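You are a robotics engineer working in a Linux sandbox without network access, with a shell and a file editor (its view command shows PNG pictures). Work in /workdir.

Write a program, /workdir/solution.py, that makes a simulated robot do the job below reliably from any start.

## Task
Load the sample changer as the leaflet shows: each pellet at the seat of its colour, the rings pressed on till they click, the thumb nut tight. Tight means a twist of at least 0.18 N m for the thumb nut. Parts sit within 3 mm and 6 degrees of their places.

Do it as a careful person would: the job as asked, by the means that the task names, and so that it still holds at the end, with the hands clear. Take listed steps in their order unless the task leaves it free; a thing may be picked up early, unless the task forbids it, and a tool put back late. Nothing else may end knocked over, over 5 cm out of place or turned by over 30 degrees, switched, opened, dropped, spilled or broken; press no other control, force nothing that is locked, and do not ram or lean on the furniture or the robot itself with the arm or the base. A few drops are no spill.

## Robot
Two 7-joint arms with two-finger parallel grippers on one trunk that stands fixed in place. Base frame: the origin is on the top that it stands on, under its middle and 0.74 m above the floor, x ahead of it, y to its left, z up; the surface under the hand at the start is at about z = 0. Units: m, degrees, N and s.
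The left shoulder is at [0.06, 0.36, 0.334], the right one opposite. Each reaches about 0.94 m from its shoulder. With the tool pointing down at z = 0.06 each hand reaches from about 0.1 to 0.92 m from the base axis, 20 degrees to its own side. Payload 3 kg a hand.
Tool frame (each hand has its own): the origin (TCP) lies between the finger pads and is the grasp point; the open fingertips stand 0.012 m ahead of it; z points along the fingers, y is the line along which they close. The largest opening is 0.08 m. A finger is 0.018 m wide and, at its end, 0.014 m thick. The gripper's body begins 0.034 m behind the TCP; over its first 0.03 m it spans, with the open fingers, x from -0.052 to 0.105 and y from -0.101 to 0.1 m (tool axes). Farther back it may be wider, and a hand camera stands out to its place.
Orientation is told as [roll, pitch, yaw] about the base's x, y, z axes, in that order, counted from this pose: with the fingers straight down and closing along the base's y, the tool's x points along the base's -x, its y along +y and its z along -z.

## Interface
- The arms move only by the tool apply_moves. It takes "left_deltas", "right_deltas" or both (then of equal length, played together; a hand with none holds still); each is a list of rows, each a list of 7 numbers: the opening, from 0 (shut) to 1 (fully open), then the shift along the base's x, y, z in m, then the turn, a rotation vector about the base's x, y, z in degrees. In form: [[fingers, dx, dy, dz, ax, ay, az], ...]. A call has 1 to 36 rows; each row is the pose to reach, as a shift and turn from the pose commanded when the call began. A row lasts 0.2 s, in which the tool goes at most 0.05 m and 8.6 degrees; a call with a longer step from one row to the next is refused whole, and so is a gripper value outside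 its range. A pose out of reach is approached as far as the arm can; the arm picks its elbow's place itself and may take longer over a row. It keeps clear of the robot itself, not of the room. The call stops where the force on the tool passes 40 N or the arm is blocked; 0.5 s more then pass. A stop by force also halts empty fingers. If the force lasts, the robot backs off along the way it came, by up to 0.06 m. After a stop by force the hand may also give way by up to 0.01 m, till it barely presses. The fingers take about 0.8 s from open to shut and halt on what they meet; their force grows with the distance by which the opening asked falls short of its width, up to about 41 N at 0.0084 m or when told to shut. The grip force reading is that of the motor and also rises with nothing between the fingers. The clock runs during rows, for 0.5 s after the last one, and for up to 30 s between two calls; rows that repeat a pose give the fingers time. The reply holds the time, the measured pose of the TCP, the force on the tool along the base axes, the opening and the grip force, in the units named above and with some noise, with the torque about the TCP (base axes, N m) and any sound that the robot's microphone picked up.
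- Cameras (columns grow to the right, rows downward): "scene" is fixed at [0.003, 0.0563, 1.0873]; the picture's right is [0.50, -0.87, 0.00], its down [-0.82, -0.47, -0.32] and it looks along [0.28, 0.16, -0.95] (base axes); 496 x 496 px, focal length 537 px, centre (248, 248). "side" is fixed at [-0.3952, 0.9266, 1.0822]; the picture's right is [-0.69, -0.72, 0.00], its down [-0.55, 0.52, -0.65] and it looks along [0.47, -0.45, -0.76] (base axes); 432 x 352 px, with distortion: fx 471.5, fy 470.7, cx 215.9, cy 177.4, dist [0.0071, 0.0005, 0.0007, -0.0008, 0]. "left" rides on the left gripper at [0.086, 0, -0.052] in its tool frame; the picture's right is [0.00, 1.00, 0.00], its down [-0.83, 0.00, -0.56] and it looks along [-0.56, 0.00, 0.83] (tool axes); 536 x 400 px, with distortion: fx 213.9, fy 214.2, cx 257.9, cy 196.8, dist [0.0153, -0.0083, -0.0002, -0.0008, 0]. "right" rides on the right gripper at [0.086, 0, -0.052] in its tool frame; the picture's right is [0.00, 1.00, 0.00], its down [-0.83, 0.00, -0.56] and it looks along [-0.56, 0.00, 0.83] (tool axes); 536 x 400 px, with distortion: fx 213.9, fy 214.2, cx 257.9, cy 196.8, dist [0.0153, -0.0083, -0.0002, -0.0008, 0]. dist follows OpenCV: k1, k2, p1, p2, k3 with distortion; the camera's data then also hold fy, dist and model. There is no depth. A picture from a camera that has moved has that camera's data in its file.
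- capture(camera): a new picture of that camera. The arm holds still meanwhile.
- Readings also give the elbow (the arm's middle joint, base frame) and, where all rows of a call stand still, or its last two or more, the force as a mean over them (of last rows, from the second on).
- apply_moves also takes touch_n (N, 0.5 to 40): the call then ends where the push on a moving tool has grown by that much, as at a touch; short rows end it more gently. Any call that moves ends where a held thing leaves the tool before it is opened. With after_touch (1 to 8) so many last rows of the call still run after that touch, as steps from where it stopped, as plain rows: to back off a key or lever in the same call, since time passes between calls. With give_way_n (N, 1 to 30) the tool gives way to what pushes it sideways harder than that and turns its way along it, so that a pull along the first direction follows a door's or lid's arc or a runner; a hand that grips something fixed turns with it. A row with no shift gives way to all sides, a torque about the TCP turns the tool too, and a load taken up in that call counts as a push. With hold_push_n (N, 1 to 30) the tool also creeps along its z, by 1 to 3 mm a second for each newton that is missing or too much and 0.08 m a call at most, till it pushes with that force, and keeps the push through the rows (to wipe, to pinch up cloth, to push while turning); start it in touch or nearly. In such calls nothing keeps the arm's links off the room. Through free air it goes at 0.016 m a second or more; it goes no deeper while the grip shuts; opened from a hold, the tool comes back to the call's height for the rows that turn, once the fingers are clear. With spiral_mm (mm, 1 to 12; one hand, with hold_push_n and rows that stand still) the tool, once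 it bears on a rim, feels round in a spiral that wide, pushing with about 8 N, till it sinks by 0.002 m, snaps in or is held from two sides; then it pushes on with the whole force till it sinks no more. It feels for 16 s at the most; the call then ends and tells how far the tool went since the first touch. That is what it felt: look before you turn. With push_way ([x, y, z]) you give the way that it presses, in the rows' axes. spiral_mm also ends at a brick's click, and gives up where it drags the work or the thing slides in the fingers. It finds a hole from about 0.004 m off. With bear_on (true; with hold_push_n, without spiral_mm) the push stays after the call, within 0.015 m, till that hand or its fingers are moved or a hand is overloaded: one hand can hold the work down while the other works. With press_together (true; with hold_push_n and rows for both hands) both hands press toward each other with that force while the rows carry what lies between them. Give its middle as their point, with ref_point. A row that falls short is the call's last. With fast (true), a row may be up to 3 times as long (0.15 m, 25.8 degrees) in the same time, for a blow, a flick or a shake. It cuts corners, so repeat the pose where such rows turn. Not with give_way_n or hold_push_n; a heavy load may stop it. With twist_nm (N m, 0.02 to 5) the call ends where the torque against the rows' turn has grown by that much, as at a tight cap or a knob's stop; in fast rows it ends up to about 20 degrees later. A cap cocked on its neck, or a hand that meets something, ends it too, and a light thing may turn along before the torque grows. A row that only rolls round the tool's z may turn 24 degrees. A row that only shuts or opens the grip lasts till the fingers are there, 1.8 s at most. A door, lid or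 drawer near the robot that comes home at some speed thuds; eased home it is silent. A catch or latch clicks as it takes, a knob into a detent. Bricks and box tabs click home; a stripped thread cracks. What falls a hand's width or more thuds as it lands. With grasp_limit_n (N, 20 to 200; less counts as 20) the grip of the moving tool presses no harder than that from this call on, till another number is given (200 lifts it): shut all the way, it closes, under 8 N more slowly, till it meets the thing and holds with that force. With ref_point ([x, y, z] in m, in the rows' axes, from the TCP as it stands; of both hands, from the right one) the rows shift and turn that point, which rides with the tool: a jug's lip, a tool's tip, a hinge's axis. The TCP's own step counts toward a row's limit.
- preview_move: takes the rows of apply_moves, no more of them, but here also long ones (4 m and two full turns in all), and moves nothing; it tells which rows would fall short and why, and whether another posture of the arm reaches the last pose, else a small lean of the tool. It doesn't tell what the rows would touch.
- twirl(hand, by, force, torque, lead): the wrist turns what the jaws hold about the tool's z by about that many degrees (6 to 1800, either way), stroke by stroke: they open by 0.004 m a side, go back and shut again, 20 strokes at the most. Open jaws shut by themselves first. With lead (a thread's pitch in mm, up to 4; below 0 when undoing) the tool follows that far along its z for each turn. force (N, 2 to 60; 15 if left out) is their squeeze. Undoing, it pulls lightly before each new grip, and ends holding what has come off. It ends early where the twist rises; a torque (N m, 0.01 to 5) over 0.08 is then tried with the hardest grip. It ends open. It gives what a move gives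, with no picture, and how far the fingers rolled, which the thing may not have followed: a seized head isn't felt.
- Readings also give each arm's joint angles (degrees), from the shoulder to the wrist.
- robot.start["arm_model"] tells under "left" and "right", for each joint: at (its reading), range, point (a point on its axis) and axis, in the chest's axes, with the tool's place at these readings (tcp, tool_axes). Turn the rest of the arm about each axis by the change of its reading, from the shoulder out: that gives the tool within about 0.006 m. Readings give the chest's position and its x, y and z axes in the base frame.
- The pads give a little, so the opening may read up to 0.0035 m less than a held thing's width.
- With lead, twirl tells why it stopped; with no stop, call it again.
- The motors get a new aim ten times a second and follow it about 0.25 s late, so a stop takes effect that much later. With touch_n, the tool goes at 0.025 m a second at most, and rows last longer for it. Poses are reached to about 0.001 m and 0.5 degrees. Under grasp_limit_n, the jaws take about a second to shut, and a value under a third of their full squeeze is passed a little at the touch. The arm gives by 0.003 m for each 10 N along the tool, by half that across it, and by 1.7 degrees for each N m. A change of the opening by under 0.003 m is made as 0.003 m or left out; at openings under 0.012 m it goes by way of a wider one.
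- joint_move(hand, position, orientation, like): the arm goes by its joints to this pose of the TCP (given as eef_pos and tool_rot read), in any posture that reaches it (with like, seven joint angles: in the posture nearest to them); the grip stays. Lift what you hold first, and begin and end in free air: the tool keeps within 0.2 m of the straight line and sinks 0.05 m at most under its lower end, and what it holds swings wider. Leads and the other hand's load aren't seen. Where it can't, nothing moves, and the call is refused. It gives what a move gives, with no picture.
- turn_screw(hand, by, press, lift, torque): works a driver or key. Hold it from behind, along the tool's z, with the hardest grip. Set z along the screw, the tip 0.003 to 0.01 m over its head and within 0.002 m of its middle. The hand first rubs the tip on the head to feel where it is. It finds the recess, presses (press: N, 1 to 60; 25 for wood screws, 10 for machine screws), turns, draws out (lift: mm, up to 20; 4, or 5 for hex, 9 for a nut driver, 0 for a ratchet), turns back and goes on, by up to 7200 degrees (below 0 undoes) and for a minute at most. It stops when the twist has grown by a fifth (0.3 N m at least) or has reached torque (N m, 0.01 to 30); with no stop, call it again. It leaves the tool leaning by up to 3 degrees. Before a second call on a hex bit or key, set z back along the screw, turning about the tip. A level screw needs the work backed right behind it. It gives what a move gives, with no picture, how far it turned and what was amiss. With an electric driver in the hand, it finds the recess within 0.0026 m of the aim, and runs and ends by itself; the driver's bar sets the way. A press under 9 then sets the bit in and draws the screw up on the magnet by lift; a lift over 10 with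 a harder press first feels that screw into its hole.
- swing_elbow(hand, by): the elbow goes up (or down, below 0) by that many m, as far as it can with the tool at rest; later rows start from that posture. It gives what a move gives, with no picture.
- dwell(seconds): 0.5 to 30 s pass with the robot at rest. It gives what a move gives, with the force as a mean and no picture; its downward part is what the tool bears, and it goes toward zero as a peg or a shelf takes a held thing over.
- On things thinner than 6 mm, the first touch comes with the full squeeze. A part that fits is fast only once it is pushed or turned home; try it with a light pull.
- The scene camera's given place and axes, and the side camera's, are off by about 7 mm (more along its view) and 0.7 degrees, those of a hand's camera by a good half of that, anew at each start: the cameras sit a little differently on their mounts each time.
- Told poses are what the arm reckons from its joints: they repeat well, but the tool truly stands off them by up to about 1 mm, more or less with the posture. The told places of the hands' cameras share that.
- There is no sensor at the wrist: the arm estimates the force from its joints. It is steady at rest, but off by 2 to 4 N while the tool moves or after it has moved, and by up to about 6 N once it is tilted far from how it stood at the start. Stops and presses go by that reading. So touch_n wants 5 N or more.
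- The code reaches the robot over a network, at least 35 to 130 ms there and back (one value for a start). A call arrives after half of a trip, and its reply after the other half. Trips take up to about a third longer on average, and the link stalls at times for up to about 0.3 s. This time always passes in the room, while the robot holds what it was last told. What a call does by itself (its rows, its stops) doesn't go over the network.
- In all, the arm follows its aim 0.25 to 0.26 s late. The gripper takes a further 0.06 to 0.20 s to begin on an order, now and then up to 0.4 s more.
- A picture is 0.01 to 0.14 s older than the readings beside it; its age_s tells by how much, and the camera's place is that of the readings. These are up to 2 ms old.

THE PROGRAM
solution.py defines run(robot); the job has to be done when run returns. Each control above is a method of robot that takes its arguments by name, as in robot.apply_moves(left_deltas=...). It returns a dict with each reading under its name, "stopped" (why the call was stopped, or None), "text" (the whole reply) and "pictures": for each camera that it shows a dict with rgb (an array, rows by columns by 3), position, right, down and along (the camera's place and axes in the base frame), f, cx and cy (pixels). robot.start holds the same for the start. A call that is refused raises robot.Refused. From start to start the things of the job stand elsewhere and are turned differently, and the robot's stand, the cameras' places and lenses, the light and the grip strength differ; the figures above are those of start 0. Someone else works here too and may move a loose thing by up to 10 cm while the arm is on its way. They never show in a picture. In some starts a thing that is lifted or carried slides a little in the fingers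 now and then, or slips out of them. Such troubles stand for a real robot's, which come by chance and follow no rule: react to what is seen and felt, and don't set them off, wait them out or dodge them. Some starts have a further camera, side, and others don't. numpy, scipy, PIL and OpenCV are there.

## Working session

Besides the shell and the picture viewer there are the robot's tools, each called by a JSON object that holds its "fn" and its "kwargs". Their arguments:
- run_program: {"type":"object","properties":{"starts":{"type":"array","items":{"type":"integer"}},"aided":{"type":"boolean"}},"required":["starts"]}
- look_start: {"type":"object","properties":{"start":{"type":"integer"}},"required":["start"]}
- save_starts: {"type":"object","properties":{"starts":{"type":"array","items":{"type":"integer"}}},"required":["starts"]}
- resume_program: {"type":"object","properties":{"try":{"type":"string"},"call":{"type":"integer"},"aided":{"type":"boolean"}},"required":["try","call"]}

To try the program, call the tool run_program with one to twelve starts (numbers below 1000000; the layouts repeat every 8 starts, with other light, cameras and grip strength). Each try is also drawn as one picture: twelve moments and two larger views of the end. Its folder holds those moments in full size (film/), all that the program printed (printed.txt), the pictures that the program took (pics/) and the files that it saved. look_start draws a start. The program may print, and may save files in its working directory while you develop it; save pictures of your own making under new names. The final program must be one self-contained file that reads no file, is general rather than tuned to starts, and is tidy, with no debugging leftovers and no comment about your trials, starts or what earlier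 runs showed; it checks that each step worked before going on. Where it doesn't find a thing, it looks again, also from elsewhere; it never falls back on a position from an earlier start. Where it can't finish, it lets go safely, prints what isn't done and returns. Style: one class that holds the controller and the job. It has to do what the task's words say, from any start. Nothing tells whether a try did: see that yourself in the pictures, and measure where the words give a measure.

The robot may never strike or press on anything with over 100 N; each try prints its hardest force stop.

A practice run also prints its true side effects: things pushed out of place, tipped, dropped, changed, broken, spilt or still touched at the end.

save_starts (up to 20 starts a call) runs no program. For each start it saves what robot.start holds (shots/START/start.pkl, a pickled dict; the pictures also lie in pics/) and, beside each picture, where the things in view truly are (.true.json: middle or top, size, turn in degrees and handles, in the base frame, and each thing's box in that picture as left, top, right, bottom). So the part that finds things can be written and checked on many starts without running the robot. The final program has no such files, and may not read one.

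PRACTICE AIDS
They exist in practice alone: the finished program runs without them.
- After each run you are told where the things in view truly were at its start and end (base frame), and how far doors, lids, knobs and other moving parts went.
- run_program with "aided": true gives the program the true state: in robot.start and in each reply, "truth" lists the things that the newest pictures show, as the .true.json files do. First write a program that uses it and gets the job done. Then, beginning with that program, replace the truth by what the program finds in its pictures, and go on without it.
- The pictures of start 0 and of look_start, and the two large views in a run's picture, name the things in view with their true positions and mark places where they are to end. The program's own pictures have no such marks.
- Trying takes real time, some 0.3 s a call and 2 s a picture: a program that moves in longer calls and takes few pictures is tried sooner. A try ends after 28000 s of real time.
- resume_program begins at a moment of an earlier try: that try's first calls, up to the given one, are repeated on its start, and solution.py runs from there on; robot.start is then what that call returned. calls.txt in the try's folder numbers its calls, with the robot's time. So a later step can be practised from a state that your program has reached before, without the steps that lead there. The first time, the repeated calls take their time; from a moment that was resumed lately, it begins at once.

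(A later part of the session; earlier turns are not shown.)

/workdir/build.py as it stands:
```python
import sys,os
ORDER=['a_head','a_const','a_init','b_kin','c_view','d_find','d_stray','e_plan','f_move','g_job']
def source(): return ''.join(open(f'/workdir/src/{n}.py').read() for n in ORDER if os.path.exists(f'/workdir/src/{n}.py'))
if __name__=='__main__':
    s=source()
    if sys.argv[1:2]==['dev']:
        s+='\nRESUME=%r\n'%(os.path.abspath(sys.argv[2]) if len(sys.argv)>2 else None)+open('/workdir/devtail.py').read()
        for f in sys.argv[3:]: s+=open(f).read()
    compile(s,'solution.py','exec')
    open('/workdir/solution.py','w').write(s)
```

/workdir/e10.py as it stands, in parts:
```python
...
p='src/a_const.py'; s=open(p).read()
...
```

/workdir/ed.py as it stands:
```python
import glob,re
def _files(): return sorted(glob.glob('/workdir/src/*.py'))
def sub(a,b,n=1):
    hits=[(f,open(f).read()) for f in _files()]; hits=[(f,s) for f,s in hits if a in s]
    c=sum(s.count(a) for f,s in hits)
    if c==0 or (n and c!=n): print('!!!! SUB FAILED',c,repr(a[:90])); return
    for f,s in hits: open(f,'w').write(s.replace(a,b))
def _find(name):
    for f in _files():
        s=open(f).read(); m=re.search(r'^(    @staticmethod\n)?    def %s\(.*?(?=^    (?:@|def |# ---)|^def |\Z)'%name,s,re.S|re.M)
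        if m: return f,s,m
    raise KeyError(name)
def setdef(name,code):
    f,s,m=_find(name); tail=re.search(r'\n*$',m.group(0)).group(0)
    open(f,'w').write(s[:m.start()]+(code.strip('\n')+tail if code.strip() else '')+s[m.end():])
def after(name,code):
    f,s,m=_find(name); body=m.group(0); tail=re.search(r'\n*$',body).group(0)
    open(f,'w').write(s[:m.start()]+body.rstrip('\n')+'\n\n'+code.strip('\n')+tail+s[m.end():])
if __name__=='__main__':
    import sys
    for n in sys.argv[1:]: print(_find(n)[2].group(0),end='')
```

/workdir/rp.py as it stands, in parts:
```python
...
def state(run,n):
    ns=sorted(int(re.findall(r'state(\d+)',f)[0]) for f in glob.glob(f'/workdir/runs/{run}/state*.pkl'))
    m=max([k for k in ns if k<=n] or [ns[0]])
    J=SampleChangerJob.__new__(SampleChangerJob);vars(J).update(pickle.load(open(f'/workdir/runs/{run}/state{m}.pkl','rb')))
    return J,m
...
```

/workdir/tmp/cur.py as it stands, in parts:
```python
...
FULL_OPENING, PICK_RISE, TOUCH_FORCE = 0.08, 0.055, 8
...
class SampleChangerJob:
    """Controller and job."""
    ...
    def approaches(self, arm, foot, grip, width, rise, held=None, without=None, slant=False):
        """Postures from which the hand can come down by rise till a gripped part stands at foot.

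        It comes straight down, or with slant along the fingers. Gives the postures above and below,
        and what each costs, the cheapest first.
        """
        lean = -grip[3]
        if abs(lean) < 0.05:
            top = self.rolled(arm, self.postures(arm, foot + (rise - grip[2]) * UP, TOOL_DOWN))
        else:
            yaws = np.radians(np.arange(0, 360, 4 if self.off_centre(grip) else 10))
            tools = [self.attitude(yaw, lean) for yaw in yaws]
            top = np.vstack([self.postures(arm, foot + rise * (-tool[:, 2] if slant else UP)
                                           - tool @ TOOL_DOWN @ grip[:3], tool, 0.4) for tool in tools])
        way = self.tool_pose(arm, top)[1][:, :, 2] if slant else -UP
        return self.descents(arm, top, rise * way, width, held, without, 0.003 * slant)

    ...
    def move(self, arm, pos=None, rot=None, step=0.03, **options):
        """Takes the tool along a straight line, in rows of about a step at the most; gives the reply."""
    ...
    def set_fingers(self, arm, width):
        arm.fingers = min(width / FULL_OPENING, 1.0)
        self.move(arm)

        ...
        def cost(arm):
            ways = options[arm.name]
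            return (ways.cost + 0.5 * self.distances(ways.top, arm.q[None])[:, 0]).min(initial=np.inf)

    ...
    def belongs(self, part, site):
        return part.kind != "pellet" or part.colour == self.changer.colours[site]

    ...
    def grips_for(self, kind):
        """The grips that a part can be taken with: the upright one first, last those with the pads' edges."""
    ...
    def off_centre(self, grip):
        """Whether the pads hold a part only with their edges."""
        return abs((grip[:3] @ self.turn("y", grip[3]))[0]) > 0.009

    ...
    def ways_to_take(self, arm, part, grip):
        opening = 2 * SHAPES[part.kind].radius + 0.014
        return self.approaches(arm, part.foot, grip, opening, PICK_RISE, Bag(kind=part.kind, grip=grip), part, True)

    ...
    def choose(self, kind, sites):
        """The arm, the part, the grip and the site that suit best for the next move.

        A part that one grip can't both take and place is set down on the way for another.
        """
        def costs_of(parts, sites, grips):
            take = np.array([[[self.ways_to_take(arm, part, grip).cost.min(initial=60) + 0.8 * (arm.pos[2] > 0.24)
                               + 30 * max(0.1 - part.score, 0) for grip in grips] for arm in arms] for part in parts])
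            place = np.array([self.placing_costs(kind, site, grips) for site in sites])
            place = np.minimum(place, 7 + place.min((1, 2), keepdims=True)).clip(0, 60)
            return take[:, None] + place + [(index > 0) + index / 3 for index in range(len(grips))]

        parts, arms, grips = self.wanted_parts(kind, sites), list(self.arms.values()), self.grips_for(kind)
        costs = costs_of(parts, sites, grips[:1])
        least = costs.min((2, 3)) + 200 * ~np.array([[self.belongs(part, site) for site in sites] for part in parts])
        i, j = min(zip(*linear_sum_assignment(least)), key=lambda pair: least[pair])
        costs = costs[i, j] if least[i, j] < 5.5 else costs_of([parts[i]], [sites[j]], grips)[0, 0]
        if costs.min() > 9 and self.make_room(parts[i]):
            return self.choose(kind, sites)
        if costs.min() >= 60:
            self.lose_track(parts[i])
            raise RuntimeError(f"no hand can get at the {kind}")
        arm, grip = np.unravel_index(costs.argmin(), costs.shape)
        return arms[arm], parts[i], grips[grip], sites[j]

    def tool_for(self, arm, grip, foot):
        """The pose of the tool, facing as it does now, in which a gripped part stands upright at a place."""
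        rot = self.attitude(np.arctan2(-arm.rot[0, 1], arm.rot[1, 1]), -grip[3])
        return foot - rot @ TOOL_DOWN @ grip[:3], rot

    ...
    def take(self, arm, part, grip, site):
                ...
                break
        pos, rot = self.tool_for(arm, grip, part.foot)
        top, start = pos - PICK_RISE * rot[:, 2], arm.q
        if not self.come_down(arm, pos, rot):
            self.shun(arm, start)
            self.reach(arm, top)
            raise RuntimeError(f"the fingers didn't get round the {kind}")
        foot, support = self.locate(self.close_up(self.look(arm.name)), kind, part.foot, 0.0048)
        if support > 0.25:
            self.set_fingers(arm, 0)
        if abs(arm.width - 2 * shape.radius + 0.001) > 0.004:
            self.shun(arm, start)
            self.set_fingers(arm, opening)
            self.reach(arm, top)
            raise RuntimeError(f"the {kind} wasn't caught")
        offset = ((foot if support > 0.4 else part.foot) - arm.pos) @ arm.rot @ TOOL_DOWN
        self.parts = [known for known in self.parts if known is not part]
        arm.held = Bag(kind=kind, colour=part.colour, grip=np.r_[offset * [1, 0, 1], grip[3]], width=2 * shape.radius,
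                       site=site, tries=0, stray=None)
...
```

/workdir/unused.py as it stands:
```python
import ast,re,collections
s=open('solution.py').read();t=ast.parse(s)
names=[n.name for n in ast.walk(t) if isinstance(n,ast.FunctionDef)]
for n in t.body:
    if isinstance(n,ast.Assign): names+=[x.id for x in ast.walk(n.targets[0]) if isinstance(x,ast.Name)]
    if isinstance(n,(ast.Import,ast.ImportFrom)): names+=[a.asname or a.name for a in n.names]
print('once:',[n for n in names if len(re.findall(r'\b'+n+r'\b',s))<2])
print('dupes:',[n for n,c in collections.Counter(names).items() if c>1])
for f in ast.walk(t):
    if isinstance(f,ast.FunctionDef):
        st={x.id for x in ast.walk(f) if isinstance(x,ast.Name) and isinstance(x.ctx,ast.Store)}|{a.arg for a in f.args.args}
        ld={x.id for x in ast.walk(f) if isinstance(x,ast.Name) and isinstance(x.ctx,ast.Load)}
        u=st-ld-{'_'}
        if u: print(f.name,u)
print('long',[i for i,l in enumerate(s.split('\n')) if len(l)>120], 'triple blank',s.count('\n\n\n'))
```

```bash
cd /workdir && cat src/a_const.py | cut -c1-170; cat > t45.py <<'EOF'
from rp import *
J,m=state('038_start304',816); J.robot=Bag(Refused=RuntimeError)
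np.set_printoptions(suppress=True,precision=2,linewidth=200)
grips=J.grips_for('cup'); p=[p for p in J.parts if p.kind=='cup'][0]; a=J.arms['left']
D=SampleChangerJob.descents
for foot in ([.106,.4573,0],[.1037,.455,0],[.100,.449,0],[.13,.42,0],[.145,.36,0]):
  p.foot=np.array(foot)
  for th in (.003,.006,.009,.012):
    SampleChangerJob.descents=lambda s,arm,top,way,w,h,wo,t:D(s,arm,top,way,w,h,wo,th)
    print(foot,th,np.array([J.ways_to_take(a,p,g).cost.min(initial=60) for g in grips]))
EOF
python t45.py
```

```text
# Balls for one finger, with y counted from its pad: a coarse set to plan with, a close one to mask pictures.
FINGER_BALLS = np.array([[0, 0.007, 0.002, 0.0115], [0, 0.01, -0.012, 0.013], [0, 0.02, -0.027, 0.017]])
FINGER_OUTLINE = np.array(
    [[x, 0.0075, z, 0.009] for x in (-0.004, 0.004) for z in (0.007, -0.002, -0.009)]
    + [[x, y, z, 0.012] for x in (-0.004, 0.004) for y, z in ((0.014, -0.017), (0.022, -0.027), (0.03, -0.036))])
# The stand between the arms with its mast, and the foot of an arm as seen from below its shoulder.
STAND_BALLS = np.array(
    [[0, 0, 0, 0.052], [0, 0, 0.026, 0.053], [0, 0, 0.05, 0.046], [0, 0, 0.075, 0.033], [-0.076, 0, 0.103, 0.03]]
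    + [[x, y, 0.095, 0.017] for x in np.linspace(-0.088, 0.064, 9) for y in (-0.013, 0.013)]
    + [[-0.207 * (z - 0.1), 0, z, 0.021] for z in np.arange(0.11, 0.86, 0.02)] + [[-0.13, 0, 0.93, 0.09]])
FOOT_BALLS = np.array([[0, 0, z, max(0.064, 0.075 - 0.11 * z)] for z in np.arange(0, 0.34, 0.033)]
                      + [[x, y, 0.02, 0.066] for x in (-0.05, -0.095) for y in (-0.035, 0.035)]
                      + [[-0.06, 0, 0.06, 0.07]])
# The robot by itself keeps a wider berth: these balls round a hand stay out of those round either arm's foot.
HAND_BERTH = np.array(
    [[0, y, -0.0476, 0.0272] for y in np.linspace(-0.0816, 0.0816, 7)] + [[0.088, 0, -0.0726, 0.028]]
    + [[x, 0, z, 0.0563] for x, z in ((-0.0036, -0.06), (0.002, -0.1), (0.0025, -0.15))]
    + [[0, side * y, z, size] for side in (1, -1) for y, z, size in ((0.0645, -0.116, 0.038), (0.046, -0.0025, 0.024))])
FOOT_BERTH = np.array([[x, 0, z, 0.102] for x, z in ((0, 0.076), (0, 0.127), (-0.05, 0.07), (-0.09, 0.05))])

TABLE_SIZE = (0.85, 1.36)
TABLE_TINT = 0.33
LEAFLET_SIZE = (0.42, 0.148, 0.262)
EDGE_FLOOR = 0.2

PLATE_RADIUS, PLATE_TOP, SEAT_TOP, STUD_TOP = 0.09, 0.0303, 0.035, 0.091
SEAT_CIRCLE, SEAT_INNER, SEAT_OUTER = 0.061, 0.0203, 0.0255
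HUES = {"red": 3, "yellow": 48, "green": 135, "blue": 215, "purple": 283}
# The parts in the leaflet's order, each as it stands: its size, the height of the grasp point, the heights of
# its foot when in place and where it can first meet a rim, a radius at which its top shows its colour, the height
# of its wall, the least match that counts, the tilts in degrees at which it can rest on the table, and the rims
# that show from above and from below: radius, height, and the side that shows (0 all, 1 near, -1 far).
SHAPES = {
    "cup": Bag(radius=0.02, height=0.02, grasp=0.0185, rest=0.0303, entry=SEAT_TOP, face=0.007, wall=0.014,
               least=0.5, tilts=(0, 90, 112, 180),
               rims=[(0.0175, 0.0197, 0), (0.01345, 0.0196, 0), (0.01345, 0.016, -1), (0.0173, 0.014, 1),
                     (0.0199, 0.0141, 1), (0.0198, 0.0007, 1)],
               under=[(0.0198, 0.0003, 0), (0.0175, 0.0195, 1)]),
    "pellet": Bag(radius=0.013, height=0.012, grasp=0.0175, rest=0.0463, entry=0.0503, face=0.007, wall=0.012,
                  least=0.75, tilts=(0, 90), rims=[(0.0127, 0.0116, -1), (0.0127, 0.0003, 1)],
                  under=[(0.0127, 0.0004, -1), (0.0127, 0.0117, 1)]),
    "ring": Bag(radius=0.021, height=0.017, grasp=0.016, rest=0.0435, entry=0.0503, face=0.0158, wall=0.017,
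                least=0.66, tilts=(0, 90, 180),
                rims=[(0.02095, 0.0169, 0), (0.0104, 0.0169, 0), (0.021, 0.0006, 1)],
                under=[(0.021, 0.0002, 0), (0.0185, 0.0002, 0), (0.0104, 0.016, 0), (0.021, 0.0164, 1)]),
    "spacer": Bag(radius=0.011, height=0.034, grasp=0.032, rest=0.0303, entry=STUD_TOP, face=0.008, wall=0.034,
                  least=0.6, tilts=(0, 90), rims=[(0.0109, 0.034, 0), (0.00425, 0.0334, 0), (0.011, 0.0008, 1)],
                  under=[(0.0109, 0, 0), (0.00425, 0.0006, 0), (0.011, 0.0332, 1)]),
    "cover": Bag(radius=0.0158, height=0.018, grasp=0.018, rest=0.0643, entry=STUD_TOP, face=0.0105, wall=0.018,
                 least=0.6, tilts=(0,), rims=[(0.01575, 0.018, 0), (0.0045, 0.018, 0), (0.0158, 0.004, 1)],
                 under=[(0.0045, 0, 0), (0.088, 0, 0)]),
    "nut": Bag(radius=0.015, height=0.019, grasp=0.016, rest=0.0823, entry=STUD_TOP, face=0.007, wall=0.016,
               least=0.7, tilts=(0, 90, 180), rims=[(0.0129, 0.019, 0), (0.0147, 0.0005, 1)],
               under=[(0.0147, 0.0003, 0), (0.0042, 0, 0), (0.0147, 0.016, 1)])}
EITHER_WAY_UP = ("pellet", "spacer")
SEATS, STUD = range(5), 5
COVER_RADIUS, CARD_TOP = 0.088, 0.006

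# The least room that an arm leaves to the wall, the leaflet, the stand, the other arm and the links near a shoulder.
WALL_MARGIN, LEAFLET_MARGIN, STAND_MARGIN, ARM_MARGIN, BODY_MARGIN = 0.04, 0.015, 0.005, 0.02, 0.011
FULL_OPENING, PICK_RISE, TOUCH_FORCE = 0.08, 0.055, 8
# How far a held part may lean in the hand and still be stood upright, and the least height of the TCP for that.
LEANS, LOWEST_TCP = np.radians([-54, 29]), 0.0185
SNAP_FORCE, THREAD_PITCH = 32, 0.00125
STUD_GRIP, STUD_OPENING, SLIDE_FORCE = np.array([0, 0, -0.074, 0]), 0.03, 30
# The twist for the nut keeps below what the pads can pass on with the grip that they have.
LEAST_TWIST, MOST_TWIST, TWIST_PER_SQUEEZE = 0.22, 0.3, 0.0088
PATIENCE = 45
JOINT_WEIGHTS = np.array([1, 1, 0.8, 0.8, 0.5, 0.5, 0.25])
[0.106, 0.4573, 0] 0.003 [60.  60.  60.  60.  60.  60.  60.  60.  60.  60.  60.  60.  12.5]
[0.106, 0.4573, 0] 0.006 [60.  60.  60.  60.  60.  60.  60.  60.  60.  60.  60.  60.  12.5]
[0.106, 0.4573, 0] 0.009 [60.  60.  60.  60.  60.  60.  60.  60.  60.  60.  60.  60.  12.5]
[0.106, 0.4573, 0] 0.012 [60.  60.  60.  60.  60.  60.  60.  60.  60.  60.  60.  60.  12.5]
[0.1037, 0.455, 0] 0.003 [60. 60. 60. 60. 60. 60. 60. 60. 60. 60. 60. 60. 60.]
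[0.1037, 0.455, 0] 0.006 [60.   60.   60.   60.   60.   60.   60.   60.   60.   60.   60.   60.   14.71]
[0.1037, 0.455, 0] 0.009 [60.   60.   60.   60.   60.   60.   60.   60.   60.   60.   60.   60.   14.71]
[0.1037, 0.455, 0] 0.012 [60.   60.   60.   60.   60.   60.   60.   60.   60.   60.   60.   60.   14.71]
[0.1, 0.449, 0] 0.003 [60. 60. 60. 60. 60. 60. 60. 60. 60. 60. 60. 60. 60.]
[0.1, 0.449, 0] 0.006 [60. 60. 60. 60. 60. 60. 60. 60. 60. 60. 60. 60. 60.]
[0.1, 0.449, 0] 0.009 [60. 60. 60. 60. 60. 60. 60. 60. 60. 60. 60. 60. 60.]
[0.1, 0.449, 0] 0.012 [60. 60. 60. 60. 60. 60. 60. 60. 60. 60. 60. 60. 60.]
[0.13, 0.42, 0] 0.003 [60. 60. 60. 60. 60. 60. 60. 60. 60. 60. 60. 60. 60.]
[0.13, 0.42, 0] 0.006 [60. 60. 60. 60. 60. 60. 60. 60. 60. 60. 60. 60. 60.]
[0.13, 0.42, 0] 0.009 [60. 60. 60. 60. 60. 60. 60. 60. 60. 60. 60. 60. 60.]
[0.13, 0.42, 0] 0.012 [60. 60. 60. 60. 60. 60. 60. 60. 60. 60. 60. 60. 60.]
[0.145, 0.36, 0] 0.003 [60. 60. 60. 60. 60. 60. 60. 60. 60. 60. 60. 60. 60.]
[0.145, 0.36, 0] 0.006 [60. 60. 60. 60. 60. 60. 60. 60. 60. 60. 60. 60. 60.]
[0.145, 0.36, 0] 0.009 [60. 60. 60. 60. 60. 60. 60. 60. 60. 60. 60. 60. 60.]
[0.145, 0.36, 0] 0.012 [60. 60. 60. 60. 60. 60. 60. 60. 60. 60. 60. 60. 60.]
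```

```bash
cd /workdir && cat > e27.py <<'EOF'
from ed import *
sub('''        costs = costs_of(parts, sites, grips[:1])
        least = costs.min((2, 3)) + 200 * ~np.array([[self.belongs(part, site) for site in sites] for part in parts])
        i, j = min(zip(*linear_sum_assignment(least)), key=lambda pair: least[pair])
        costs = costs[i, j] if least[i, j] < 5.5 else costs_of([parts[i]], [sites[j]], grips)[0, 0]
''','''        barred = 200 * ~np.array([[self.belongs(part, site) for site in sites] for part in parts])
        for some in (grips[:1], grips):
            table = costs_of(some)
            least = table.min((2, 3)) + barred
            i, j = min(zip(*linear_sum_assignment(least)), key=lambda pair: least[pair])
            if least[i, j] < 5.5:
                break
        costs = table[i, j]
''')
sub('def costs_of(parts, sites, grips):','def costs_of(grips):')
sub('''        if support > 0.25:
            self.set_fingers(arm, 0)
''','''        if support > 0.4 and self.off_centre(grip):
            pos = self.tool_for(arm, grip, np.r_[foot[:2], part.foot[2]])[0]
            self.move(arm, pos + 0.15 * (foot - pos) * [1, 1, 0], step=0.0015, touch_n=TOUCH_FORCE)
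        if support > 0.25:
            self.set_fingers(arm, 0)
''')
sub('0.003 * slant)','0.005 * slant)')
EOF
python e27.py; python ed.py choose move reach; for r in 302 310; do echo; grep -v '^   #' runs/038_start$r/log.txt | grep -E '^(!|> (make_room|slide|rescue|set_as|recover|review)| = find_stray)' | cut -c1-190; done
```

```text
    def choose(self, kind, sites):
        """The arm, the part, the grip and the site that suit best for the next move.

        A part that one grip can't both take and place is set down on the way for another.
        """
        def costs_of(grips):
            take = np.array([[[self.ways_to_take(arm, part, grip).cost.min(initial=60) + 0.8 * (arm.pos[2] > 0.24)
                               + 30 * max(0.1 - part.score, 0) for grip in grips] for arm in arms] for part in parts])
            place = np.array([self.placing_costs(kind, site, grips) for site in sites])
            place = np.minimum(place, 7 + place.min((1, 2), keepdims=True)).clip(0, 60)
            return take[:, None] + place + [(index > 0) + index / 3 for index in range(len(grips))]

        parts, arms, grips = self.wanted_parts(kind, sites), list(self.arms.values()), self.grips_for(kind)
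        barred = 200 * ~np.array([[self.belongs(part, site) for site in sites] for part in parts])
        for some in (grips[:1], grips):
            table = costs_of(some)
            least = table.min((2, 3)) + barred
            i, j = min(zip(*linear_sum_assignment(least)), key=lambda pair: least[pair])
            if least[i, j] < 5.5:
                break
        costs = table[i, j]
        if costs.min() > 9 and self.make_room(parts[i]):
            return self.choose(kind, sites)
        if costs.min() >= 60:
            self.lose_track(parts[i])
            raise RuntimeError(f"no hand can get at the {kind}")
        arm, grip = np.unravel_index(costs.argmin(), costs.shape)
        return arms[arm], parts[i], grips[grip], sites[j]

    def move(self, arm, pos=None, rot=None, step=0.03, **options):
        """Takes the tool along a straight line, in rows of about a step at the most; gives the reply."""
        shift = np.zeros(3) if pos is None else pos - arm.pos
        turn = np.zeros(3) if rot is None else Rotation.from_matrix(rot @ arm.rot.T).as_rotvec(degrees=True)
        count = min(int(max(np.linalg.norm(shift) / step, np.linalg.norm(turn) / 6)) + 1, 36)
        rows = np.c_[np.full(count, arm.fingers), np.outer(np.arange(1, count + 1) / count, np.r_[shift, turn])]
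        reply = self.read(self.robot.apply_moves(**{arm.name + "_deltas": rows.tolist()}, **options))
        self.check_hold(arm, reply)
        return reply

    def reach(self, arm, pos, rot=None, within=0.002, **options):
        """Moves the tool to a place and makes up for what it falls short; tells whether it is there."""
        for _ in range(3):
            stopped = self.move(arm, pos, rot, **options)["stopped"]
            if stopped or np.linalg.norm(arm.pos - pos) < within:
                break
        return np.linalg.norm(arm.pos - pos) < max(within, 0.002)


! take the cup isn't where it was seen
> make_room ({kind=ring colour=black foot=[0.1819 0.3339 0.    ] score=0.2808 missed=0 error=0.002859})
> slide_changer ([ 0.06   -0.0449  0.    ])
> make_room ({kind=ring colour=black foot=[0.1825 0.3332 0.    ] score=0.2713 missed=0 error=0.002601})
> slide_back ()
> slide_changer ([-0.0539  0.0406 -0.    ])
> make_room ({kind=nut colour=black foot=[-0.0034 -0.0948  0.    ] score=0.1551 missed=0 error=0.01199})
> set_aside (right)

! place the cup slipped out of the fingers
> recover ()
 = find_stray ((view165, view169), cup) -> {kind=cup lie=[ 0.4222  0.2915  0.0096  3.1264  0.1066 -0.0403] axis=[-0.0253 -0.014  -0.9996] tilt=3.113 base=-0.0009626 score=1.122} cpu0.6
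 = find_stray ((view169, view173), cup) -> {kind=cup lie=[ 0.4222  0.2913  0.0091  3.1122  0.122  -0.029 ] axis=[-0.0175 -0.0275 -0.9995] tilt=3.109 base=-0.001576 score=1.099} cpu0.6
> rescue ({kind=cup colour=grey place=[0.3607 0.2651 0.0957] duds=[]}, {kind=cup lie=[ 0.4222  0.2913  0.0091  3.1122  0.122  -0.029 ] axis=[-0.0175 -0.0275 -0.9995] tilt=3.109 base=-0.00157
> set_aside (right)
! set_aside the cup slipped out of the fingers
! place the cup slipped out of the fingers
> recover ()
 = find_stray ((view191, view195), cup) -> {kind=cup lie=[ 0.3736 -0.0113  0.009   3.0712 -0.0037 -0.0458] axis=[-0.0299 -0.0699 -0.9971] tilt=3.065 base=-0.002467 score=0.7839} cpu0.6
> rescue ({kind=cup colour=grey place=[0.345  0.0189 0.0603] duds=[]}, {kind=cup lie=[ 0.3736 -0.0113  0.009   3.0712 -0.0037 -0.0458] axis=[-0.0299 -0.0699 -0.9971] tilt=3.065 base=-0.00246
> set_aside (left)
> recover ()
 = find_stray ((view223, view227), cup) -> {kind=cup lie=[ 0.332   0.033   0.0205 -1.2541  1.4702 -0.0222] axis=[ 0.7216  0.5951 -0.3537] tilt=1.932 base=-0.001722 score=0.5574} cpu0.7
 = find_stray ((view223, view227, view233), cup) -> {kind=cup lie=[ 0.3321  0.0334  0.02   -1.2519  1.454  -0.0088] axis=[ 0.7164  0.6087 -0.3409] tilt=1.919 base=-0.002192 score=0.5865} cpu
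> rescue ({kind=cup colour=grey place=[0.3318 0.0318 0.    ] duds=[]}, {kind=cup lie=[ 0.3321  0.0334  0.02   -1.2519  1.454  -0.0088] axis=[ 0.7164  0.6087 -0.3409] tilt=1.919 base=-0.00219
> set_aside (right)
> recover ()
 = find_stray ((view254, view258), cup) -> {kind=cup lie=[ 0.3338  0.0284  0.0097 -0.0405 -0.0478 -0.0285] axis=[-0.0472  0.0411  0.998 ] tilt=0.06261 base=-0.001502 score=0.9523} cpu0.6
> review ()
! take the pellet isn't where it was seen
> make_room ({kind=ring colour=black foot=[ 0.1821  0.3336 -0.    ] score=0.2748 missed=0 error=0.003579})
> slide_changer ([ 0.0844 -0.0624  0.    ])
> make_room ({kind=ring colour=black foot=[ 0.1824  0.3356 -0.    ] score=0.2733 missed=0 error=0.002199})
> set_aside (right)
> slide_back ()
> slide_changer ([-0.0767  0.058  -0.    ])
! take the cover slipped out of the fingers
> recover ()
 = find_stray ((view686, view690), cover) -> {kind=cover lie=[ 0.2379 -0.1023  0.0091 -0.0027  0.01    0.0002] axis=[0.01   0.0027 0.9999] tilt=0.0104 base=-4.117e-05 score=0.9488} cpu0.6
> make_room ({kind=nut colour=black foot=[-0.0035 -0.0976 -0.    ] score=0.2299 missed=0 error=0.002887})
> set_aside (left)
```

```bash
cd /workdir && cat src/a_head.py src/a_init.py src/f_move.py
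```

```text
"""Loads the sample changer: cups, pellets, snap rings, spacer, dust cover, thumb nut.

Lengths are in m and angles in radians unless a name or the robot's interface says degrees.
"""
from types import SimpleNamespace as Bag

import cv2
import numpy as np
from scipy.ndimage import maximum_filter
from scipy.optimize import least_squares, linear_sum_assignment
from scipy.spatial.distance import cdist
from scipy.spatial.transform import Rotation

HANDS = ("left", "right")
UP = np.array([0.0, 0.0, 1.0])
TOOL_DOWN = np.diag([-1.0, 1.0, -1.0])

# The right arm stretched straight up, seen from its shoulder; the left arm is its mirror image.
JOINT_AXES = "zyzyzyz"
UPPER_ARM, ELBOW_OFFSET, FOREARM = 0.316, 0.0825, 0.384
JOINT_POINTS = np.array([[0, 0, 0], [0, 0, 0], [0, 0, UPPER_ARM], [ELBOW_OFFSET, 0, UPPER_ARM],
                         [0, 0, 0.7], [0, 0, 0.7], [-0.088, 0, 0.7]])
TOOL_POINT = np.array([-0.088, 0.0, 0.907])
# Balls that enclose the links: link, x, y, z, radius.
ARM_BALLS = np.array([
    [0, 0, 0, -0.16, 0.062], [0, 0, -0.01, -0.105, 0.064], [0, 0, -0.04, -0.05, 0.064],
    [0, 0, -0.025, 0, 0.06], [0, 0, -0.075, 0, 0.06],
    [1, 0, 0.025, 0, 0.06], [1, 0, 0.075, 0, 0.06], [1, 0, 0.04, 0.05, 0.064],
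    [1, 0, 0.01, 0.105, 0.064], [1, 0, 0, 0.16, 0.062],
    [2, 0, 0, 0.215, 0.062], [2, 0.025, 0.015, 0.26, 0.063], [2, 0.055, 0.035, 0.29, 0.06],
    [2, 0.0825, 0.06, 0.316, 0.057], [2, 0.0825, 0, 0.316, 0.062],
    [3, 0.0825, -0.06, 0.316, 0.057], [3, 0.05, -0.035, 0.348, 0.06], [3, 0.015, -0.01, 0.39, 0.063],
    [4, 0, 0, 0.445, 0.062], [4, 0, 0.015, 0.495, 0.06], [4, 0, 0.055, 0.54, 0.047],
    [4, 0, 0.08, 0.59, 0.044], [4, 0, 0.085, 0.64, 0.046], [4, 0, 0.08, 0.7, 0.055],
    [4, 0, 0.035, 0.7, 0.056],
    [5, 0, -0.008, 0.7, 0.056], [5, -0.045, -0.005, 0.695, 0.056], [5, -0.088, 0, 0.655, 0.052],
    [5, -0.088, 0, 0.715, 0.051]])
# Balls that enclose the gripper and its camera, in the tool frame: x, y, z, radius.
HAND_BALLS = np.array(
    [[0, 0, -0.135, 0.05], [0, 0.06, -0.118, 0.038], [0, -0.06, -0.118, 0.038],
     [-0.043, 0, -0.072, 0.02], [-0.043, 0, -0.092, 0.02], [0.055, 0, -0.073, 0.018], [0.09, 0, -0.06, 0.023]]
    + [[0, y, -0.082, 0.036] for y in np.linspace(-0.075, 0.075, 6)]
    + [[0, y, -0.053, 0.022] for y in np.linspace(-0.083, 0.083, 9)])
ELBOW_BALL, WRIST_BALL = 10, 23


class SampleChangerJob:
    """Controller and job."""

    def __init__(self, robot):
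        self.robot = robot
        self.gains = {}
        self.table = self.leaflet = self.changer = None
        self.cells = self.unseen = self.bare = None
        self.random = np.random.default_rng(0)
        self.parts, self.missing, self.forgotten, self.disturbed = [], [], [], False
        self.hemmed, self.slid = None, np.zeros(3)
        self.sites = [[] for _ in range(6)]
        self.tight = False
        self.clicks = 0
        start = robot.start
        self.arms = {}
        for name in HANDS:
            model = start["arm_model"][name]
            limits = np.radians(model["range"])
            shoulder = np.array(model["point"][0]) + start["chest position"]
            self.arms[name] = Bag(name=name, mirror=np.array([1, -1 if name == "left" else 1, 1.0]),
                                  shoulder=shoulder, low=limits[:, 0], high=limits[:, 1],
                                  foot=FOOT_BALLS + [shoulder[0], shoulder[1], 0, 0],
                                  calibration=np.zeros(6), calibrated=False, held=None, fingers=1.0,
                                  stations=None, lens=None, shunned=np.zeros((0, 7)))
        self.read(start)
        for arm in self.arms.values():
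            picture = start["pictures"][arm.name]
            arm.mount_pos = arm.rot.T @ (np.array(picture["position"]) - arm.pos)
            arm.mount_rot = arm.rot.T @ self.camera_axes(picture)

    def read(self, reply):
        """Takes over the readings of a reply."""
        for name, arm in self.arms.items():
            if name + "_eef_pos" in reply:
                arm.pos = np.array(reply[name + "_eef_pos"], float)
                arm.rot = Rotation.from_euler("xyz", reply[name + "_tool_rot"], degrees=True).as_matrix() @ TOOL_DOWN
                arm.q = np.radians(reply[name + "_joint angles"])
                arm.width = reply[name + "_gripper_width"]
                arm.squeeze = reply[name + "_grasp_force"]
        self.clicks += "snap" in str(reply.get("heard"))
        return reply

    # ---------------------------------------------------------------- moving

    def move(self, arm, pos=None, rot=None, step=0.03, **options):
        """Takes the tool along a straight line, in rows of about a step at the most; gives the reply."""
        shift = np.zeros(3) if pos is None else pos - arm.pos
        turn = np.zeros(3) if rot is None else Rotation.from_matrix(rot @ arm.rot.T).as_rotvec(degrees=True)
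        count = min(int(max(np.linalg.norm(shift) / step, np.linalg.norm(turn) / 6)) + 1, 36)
        rows = np.c_[np.full(count, arm.fingers), np.outer(np.arange(1, count + 1) / count, np.r_[shift, turn])]
        reply = self.read(self.robot.apply_moves(**{arm.name + "_deltas": rows.tolist()}, **options))
        self.check_hold(arm, reply)
        return reply

    def reach(self, arm, pos, rot=None, within=0.002, **options):
        """Moves the tool to a place and makes up for what it falls short; tells whether it is there."""
        for _ in range(3):
            stopped = self.move(arm, pos, rot, **options)["stopped"]
            if stopped or np.linalg.norm(arm.pos - pos) < within:
                break
        return np.linalg.norm(arm.pos - pos) < max(within, 0.002)

    def set_fingers(self, arm, width):
        arm.fingers = min(width / FULL_OPENING, 1.0)
        self.move(arm)

    def check_hold(self, arm, reply):
        """Raises if the part has left the fingers, and marks where to look for it."""
        if arm.held and (arm.width < arm.held.width - 0.008 or "left the" in str(reply["stopped"])):
            held, arm.held = arm.held, None
            self.miss(held.kind, held.colour, arm.pos)
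            raise RuntimeError(f"the {held.kind} slipped out of the fingers")

    def travel(self, arm, goals, costs):
        """Brings an arm by joint moves to one of some postures, a cheap one if it can; tells whether it got there."""
        picked = []
        costs = costs + 0.5 * self.distances(goals, arm.q[None])[:, 0]
        for i in np.argsort(costs):
            if len(picked) < 16 and (self.distances(goals[i:i + 1], goals[picked]) > 0.25).all():
                picked.append(i)
        goals, costs = goals[picked], 2 * costs[picked] - self.distances(goals[picked], arm.q[None])[:, 0]
        for _ in range(3 if picked else 0):
            good = costs < costs[0] + 3
            path = (self.route(arm, goals[good], costs[good], 0.35 if arm.held else 0.7, 14)
                    or self.route(arm, goals, costs, 1.0, 50))
            if path is None:
                return False
            legs = []
            for first, second in zip([arm.q] + path, path):
                count = 1 + int((abs(second - first) / np.r_[[0.7] * 6, 2.2]).max())
                legs += list(np.linspace(first, second, count + 1)[1:])
            if all(self.swing(arm, q) for q in legs):
                return True
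            costs = costs + 4 * (self.distances(goals, path[-1][None])[:, 0] < 0.3)
            goals, costs = goals[np.argsort(costs)], np.sort(costs)
        return False

    def swing(self, arm, q):
        """One joint move, or rows along the same way if that is refused; tells whether it ended as asked."""
        pos, rot = self.tool_pose(arm, q[None])
        angles = Rotation.from_matrix(rot[0] @ TOOL_DOWN).as_euler("xyz", degrees=True)
        try:
            reply, leeway = self.robot.joint_move(hand=arm.name, position=pos[0].tolist(), orientation=angles.tolist(),
                                                  like=np.degrees(q).tolist()), 0.2
        except self.robot.Refused:
            count = min(2 + int(abs(q - arm.q).sum() / 0.07), 36)
            places, turns = self.tool_pose(arm, np.linspace(arm.q, q, count + 1)[1:])
            turns = Rotation.from_matrix(turns @ arm.rot.T).as_rotvec(degrees=True)
            rows = np.c_[np.full(count, arm.fingers), places - arm.pos, turns]
            reply, leeway = self.robot.apply_moves(**{arm.name + "_deltas": rows.tolist()}), 0.45
        self.check_hold(arm, self.read(reply))
        return not reply["stopped"] and abs(arm.q - q).max() < leeway and np.linalg.norm(arm.pos - pos[0]) < 0.012

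    def free_stations(self, arm, lowest):
        q = self.stations(arm)
        q = q[self.tool_pose(arm, q)[0][:, 2] > lowest]
        spare, gap = self.gaps(arm, q, FULL_OPENING, arm.held)
        return q[(spare > 0.025) & (gap > 0.03) & (self.distances(q, arm.shunned) > 0.3).all(1)]

    def make_way(self, arm, needed):
        """Sends the other arm to wait high up, away from the changer and from some postures that this one needs."""
        idle = self.other(arm)
        q = np.vstack([idle.q, self.free_stations(idle, 0.26)])
        centres, radii = self.balls(idle, q)
        busy = np.linspace(arm.shoulder, np.r_[self.changer.pose[:2], 0.15], 5)
        busy = np.vstack([busy, busy + 0.3 * UP, np.linspace(arm.shoulder, [0, 0, 0.3], 3)])
        room = self.ball_gap(centres[:, ELBOW_BALL:], radii[ELBOW_BALL:], busy, 0)
        own, sizes = self.body(arm, needed, FULL_OPENING, arm.held)
        spare = self.ball_gap(centres, self.padded(radii), own.reshape(-1, 3), np.tile(sizes, len(needed)))
        costs = 25 * (0.3 - room).clip(0) + 200 * (0.04 - spare).clip(0) + 0.5 * self.strain(idle, q)
        if costs[0] > costs.min() + 1.5 or spare[0] < min(0.015, spare.max() - 0.005):
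            self.travel(idle, q[1:], costs[1:])

    def go(self, arm, ways):
        """Brings an arm to the upper end of one of the best of some approaches."""
        idle = self.other(arm)
        costs = ways.cost + 0.5 * self.distances(ways.top, arm.q[None])[:, 0]
        for attempt in range(3 if len(costs) else 0):
            best = costs.argmin()
            ends = np.array([ways.top[best], ways.bottom[best]])
            sweep = np.vstack([np.linspace(arm.q, ends[0], 6), ends[1]])
            if attempt or self.arm_gap(idle, *self.body(arm, sweep, FULL_OPENING, arm.held)).min() < 0.04:
                self.make_way(arm, ends)
            clear = np.minimum(*(self.arm_gap(idle, *self.body(arm, q, arm.width, arm.held))
                                 for q in (ways.top, ways.bottom))) > 0
            if self.travel(arm, ways.top[clear], ways.cost[clear]):
                return
            costs += 5 * (self.distances(ways.top, ends[:1])[:, 0] < 0.6)
        self.shun(arm, ways.top[np.argsort(ways.cost)[:6]])
        raise RuntimeError(f"the {arm.name} arm finds no free way")

    # ---------------------------------------------------------------- looking

    def look(self, camera):
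        if camera in HANDS:
            self.check_hold(self.arms[camera], self.read(self.robot.dwell(seconds=0.5)))
        return self.make_view(camera, self.robot.capture(camera=camera)["pictures"][camera])

    def suspect(self, place):
        """Marks the table round a place as worth a new look."""
        apart = np.linalg.norm(self.cells[:, :2] - place[:2], axis=1)
        self.unseen = 0.1 * self.unseen + np.exp(-(apart / 0.11) ** 2) + 0.02 * np.exp(-apart / 0.3)

    def miss(self, kind, colour, place):
        """Notes that a part has gone astray near a place."""
        self.missing.append(Bag(kind=kind, colour=colour, place=place.copy(), duds=np.zeros((0, 3))))
        self.disturbed |= np.linalg.norm(place[:2] - self.changer.pose[:2]) < PLATE_RADIUS + 0.04
        self.suspect(place)

    def prospect(self, arm, q):
        """The chances that the hand's camera would have in a posture."""
        pos, rot = self.tool_pose(arm, q[None])
        view = Bag(**vars(arm.lens), tool_pos=pos[0], tool_rot=rot[0])
        self.pose_camera(view, arm.calibration)
        posts = [[0, 0, 0.04, 0.9]] + [[*each.shoulder[:2], 0.08, 0.42] for each in self.arms.values()]
        return self.chances(view) * ~self.screened(view.pos, self.cells, posts)

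    def look_elsewhere(self, lowest=0.15):
        """Takes a hand's camera to where it shows the most of what is unseen; gives the view."""
        options = []
        for arm in self.arms.values():
            q = self.free_stations(arm, lowest)[:250]
            gains = np.array([self.prospect(arm, each) @ self.unseen for each in q])
            away = self.distances(q, arm.q[None])[:, 0]
            gains *= self.random.uniform(0.85, 1, len(q)) * (away > 0.2) / (1 + 0.15 * away)
            options += [(gains[i], arm, q[i]) for i in np.argsort(-gains)[:3]]
        for _, arm, q in sorted(options, key=lambda option: -option[0]):
            if self.travel(arm, q[None], np.zeros(1)):
                self.unseen *= 1 - 0.4 * self.prospect(arm, q)
                return self.look(arm.name)
            self.shun(arm, q)
        raise RuntimeError("no camera can be brought to a new place")

    def survey(self):
        """Finds the wall, the leaflet, the changer and the loose parts."""
        pictures = self.robot.start["pictures"]
        views = [self.make_view(name, picture) for name, picture in pictures.items()]
        self.find_wall(views)
        for view in views:
            if view.name in HANDS:
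                arm = self.arms[view.name]
                arm.lens = Bag(name=view.name, focal=view.focal, centre=view.centre, dist=view.dist,
                               clear=np.ones_like(view.clear))
                self.reach(arm, np.r_[arm.pos[:2], max(arm.pos[2], 0.34)], within=0.01)
        sightings = []
        for count in range(18):
            views.append(self.look_elsewhere(0.33))
            self.unseen *= 1 - self.chances(views[-1])
            sightings.append(self.spot_changer(views[-1]))
            if count % 3 == 2:
                views += [self.look(name) for name in pictures if name not in HANDS]
                sightings.append(self.spot_changer(views[-1]))
            if count >= 5 and any(sightings):
                self.find_leaflet(views)
                if self.leaflet is not None:
                    break
        else:
            raise RuntimeError("the leaflet or the changer isn't to be seen")
        self.changer = max(filter(None, sightings), key=lambda seen: seen.support)
        self.find_wall(views)
        for view in sorted(views, key=lambda view: view.name in HANDS):
            self.take_stock(view)
        for arm in self.arms.values():
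            self.attempt(self.calibrate_hand, arm)
        for _ in range(3):
            if all(sum(part.kind == kind for part in self.parts) >= len(self.sites_of(kind)) for kind in SHAPES):
                break
            self.take_stock(self.look_elsewhere())

    def viewpoints(self, arm, place, earlier=()):
        """Postures from which the hand's camera shows a place and its surroundings, as approaches with no way down.

        Those cost more that are like some earlier views.
        """
        offsets = np.vstack([np.zeros(3), self.circle(0.04, 0, 5)[0], self.circle(0.08, 0.02, 7)[0]])
        centre = np.r_[place[:2], 0]
        spots = np.vstack([centre + offsets + z * UP for z in (0.145, 0.19)])
        q = np.vstack([self.rolled(arm, self.postures(arm, spot, TOOL_DOWN, 0.6), 25) for spot in spots])
        ways = self.descents(arm, q, np.zeros(3), FULL_OPENING, arm.held)
        if len(ways.top):
            pos, rot = self.tool_pose(arm, ways.top)
            ahead, aside = np.einsum("nj,njk->kn", centre - pos, rot)[:2] * [[-1], [1]]
            ways.cost += (np.hypot(ahead + 0.015, 0.7 * aside) / 0.05) ** 2
            ways.cost += 5 * (self.gaps(arm, ways.top, FULL_OPENING, arm.held, working=True)[1] < 0.025)
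            for view in earlier:
                ways.cost += 4 * np.exp(3 * (rot[:, :, 0] @ view.tool_rot[:, 0] - 1))
                ways.cost += 1.5 * np.exp(-(np.linalg.norm(pos - view.tool_pos, axis=1) / 0.04) ** 2)
        return ways

    def cheapest(self, options):
        """Of the approaches that each arm has, by its name, the arm and the approaches that suit best."""
        def cost(arm):
            ways = options[arm.name]
            return (ways.cost + 0.5 * self.distances(ways.top, arm.q[None])[:, 0]).min(initial=np.inf)

        arm = min(self.arms.values(), key=cost)
        return arm, options[arm.name]

    def look_at(self, place, earlier=()):
        """Takes a hand's camera close to a place, on another side than in some earlier views; gives the view."""
        arm, ways = self.cheapest({name: self.viewpoints(arm, place, earlier) for name, arm in self.arms.items()})
        if not len(ways.cost):
            self.suspect(place)
            return self.look_elsewhere()
        if not arm.held:
            self.set_fingers(arm, FULL_OPENING)
        self.go(arm, ways)
        return self.look(arm.name)

    def calibrate_hand(self, arm):
        """Looks at the changer from four sides to learn how the camera sits on this hand."""
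        views, given = [], arm.calibration
        for _ in range(12):
            self.go(arm, self.viewpoints(arm, self.changer.pose, views))
            before, view = self.changer.pose, self.look(arm.name)
            if not self.follow_changer(view):
                self.search_changer(arm)
                continue
            view.seats = self.image_of_changer(view, self.changer.pose, self.seat_centres() + SEAT_TOP * UP)
            moved = np.linalg.norm(self.changer.pose[:2] - before[:2]) > 0.03
            views = [view] if moved else views[-3:] + [view]
            if len(views) == 4:
                pose = self.calibrate(arm, views, self.changer.pose)
                checks = [self.fit_changer(view, pose) for view in views]
                if all(support > 0.5 and np.linalg.norm(fit[:2] - pose[:2]) < 0.001 for fit, support in checks):
                    self.changer.pose, arm.calibrated = pose, True
                    return self.take_stock(view)
                arm.calibration = given
        raise RuntimeError(f"the {arm.name} hand's camera doesn't show the changer well")

    def follow_changer(self, view, within=0.15):
        """Measures the changer anew; tells whether the view shows it."""
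        pose, support = self.fit_changer(view, np.r_[self.changer.pose[:3], 0])
        if support < 0.55 or not self.arms[view.name].calibrated:
            seen = self.spot_changer(view, self.changer.pose, within)
            if seen is not None and seen.support > support - 0.1:
                seen.pose[2] += seen.colours.index(self.changer.colours[0]) * 2 * np.pi / 5
                pose, support = self.fit_changer(view, seen.pose)
        if support > 0.4:
            self.changer.pose = pose
        return support > 0.4

    def search_changer(self, arm):
        """Looks for the changer from elsewhere, when it doesn't show from where this arm is."""
        self.shun(arm, arm.q)
        self.suspect(self.changer.pose)
        for _ in range(8):
            view = self.look_elsewhere(0.25)
            if self.follow_changer(view, 0.4):
                return
            self.unseen *= 1 - self.chances(view)
        raise RuntimeError("the changer isn't to be seen")
```

```bash
cd /workdir && python build.py && python unused.py; python build.py dev
```

```text
once: ['__init__']
dupes: ['run', 'advance', 'image_of']
rolled {'self'}
seat_centres {'self'}
holds_for {'self'}
long [] triple blank 3
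```

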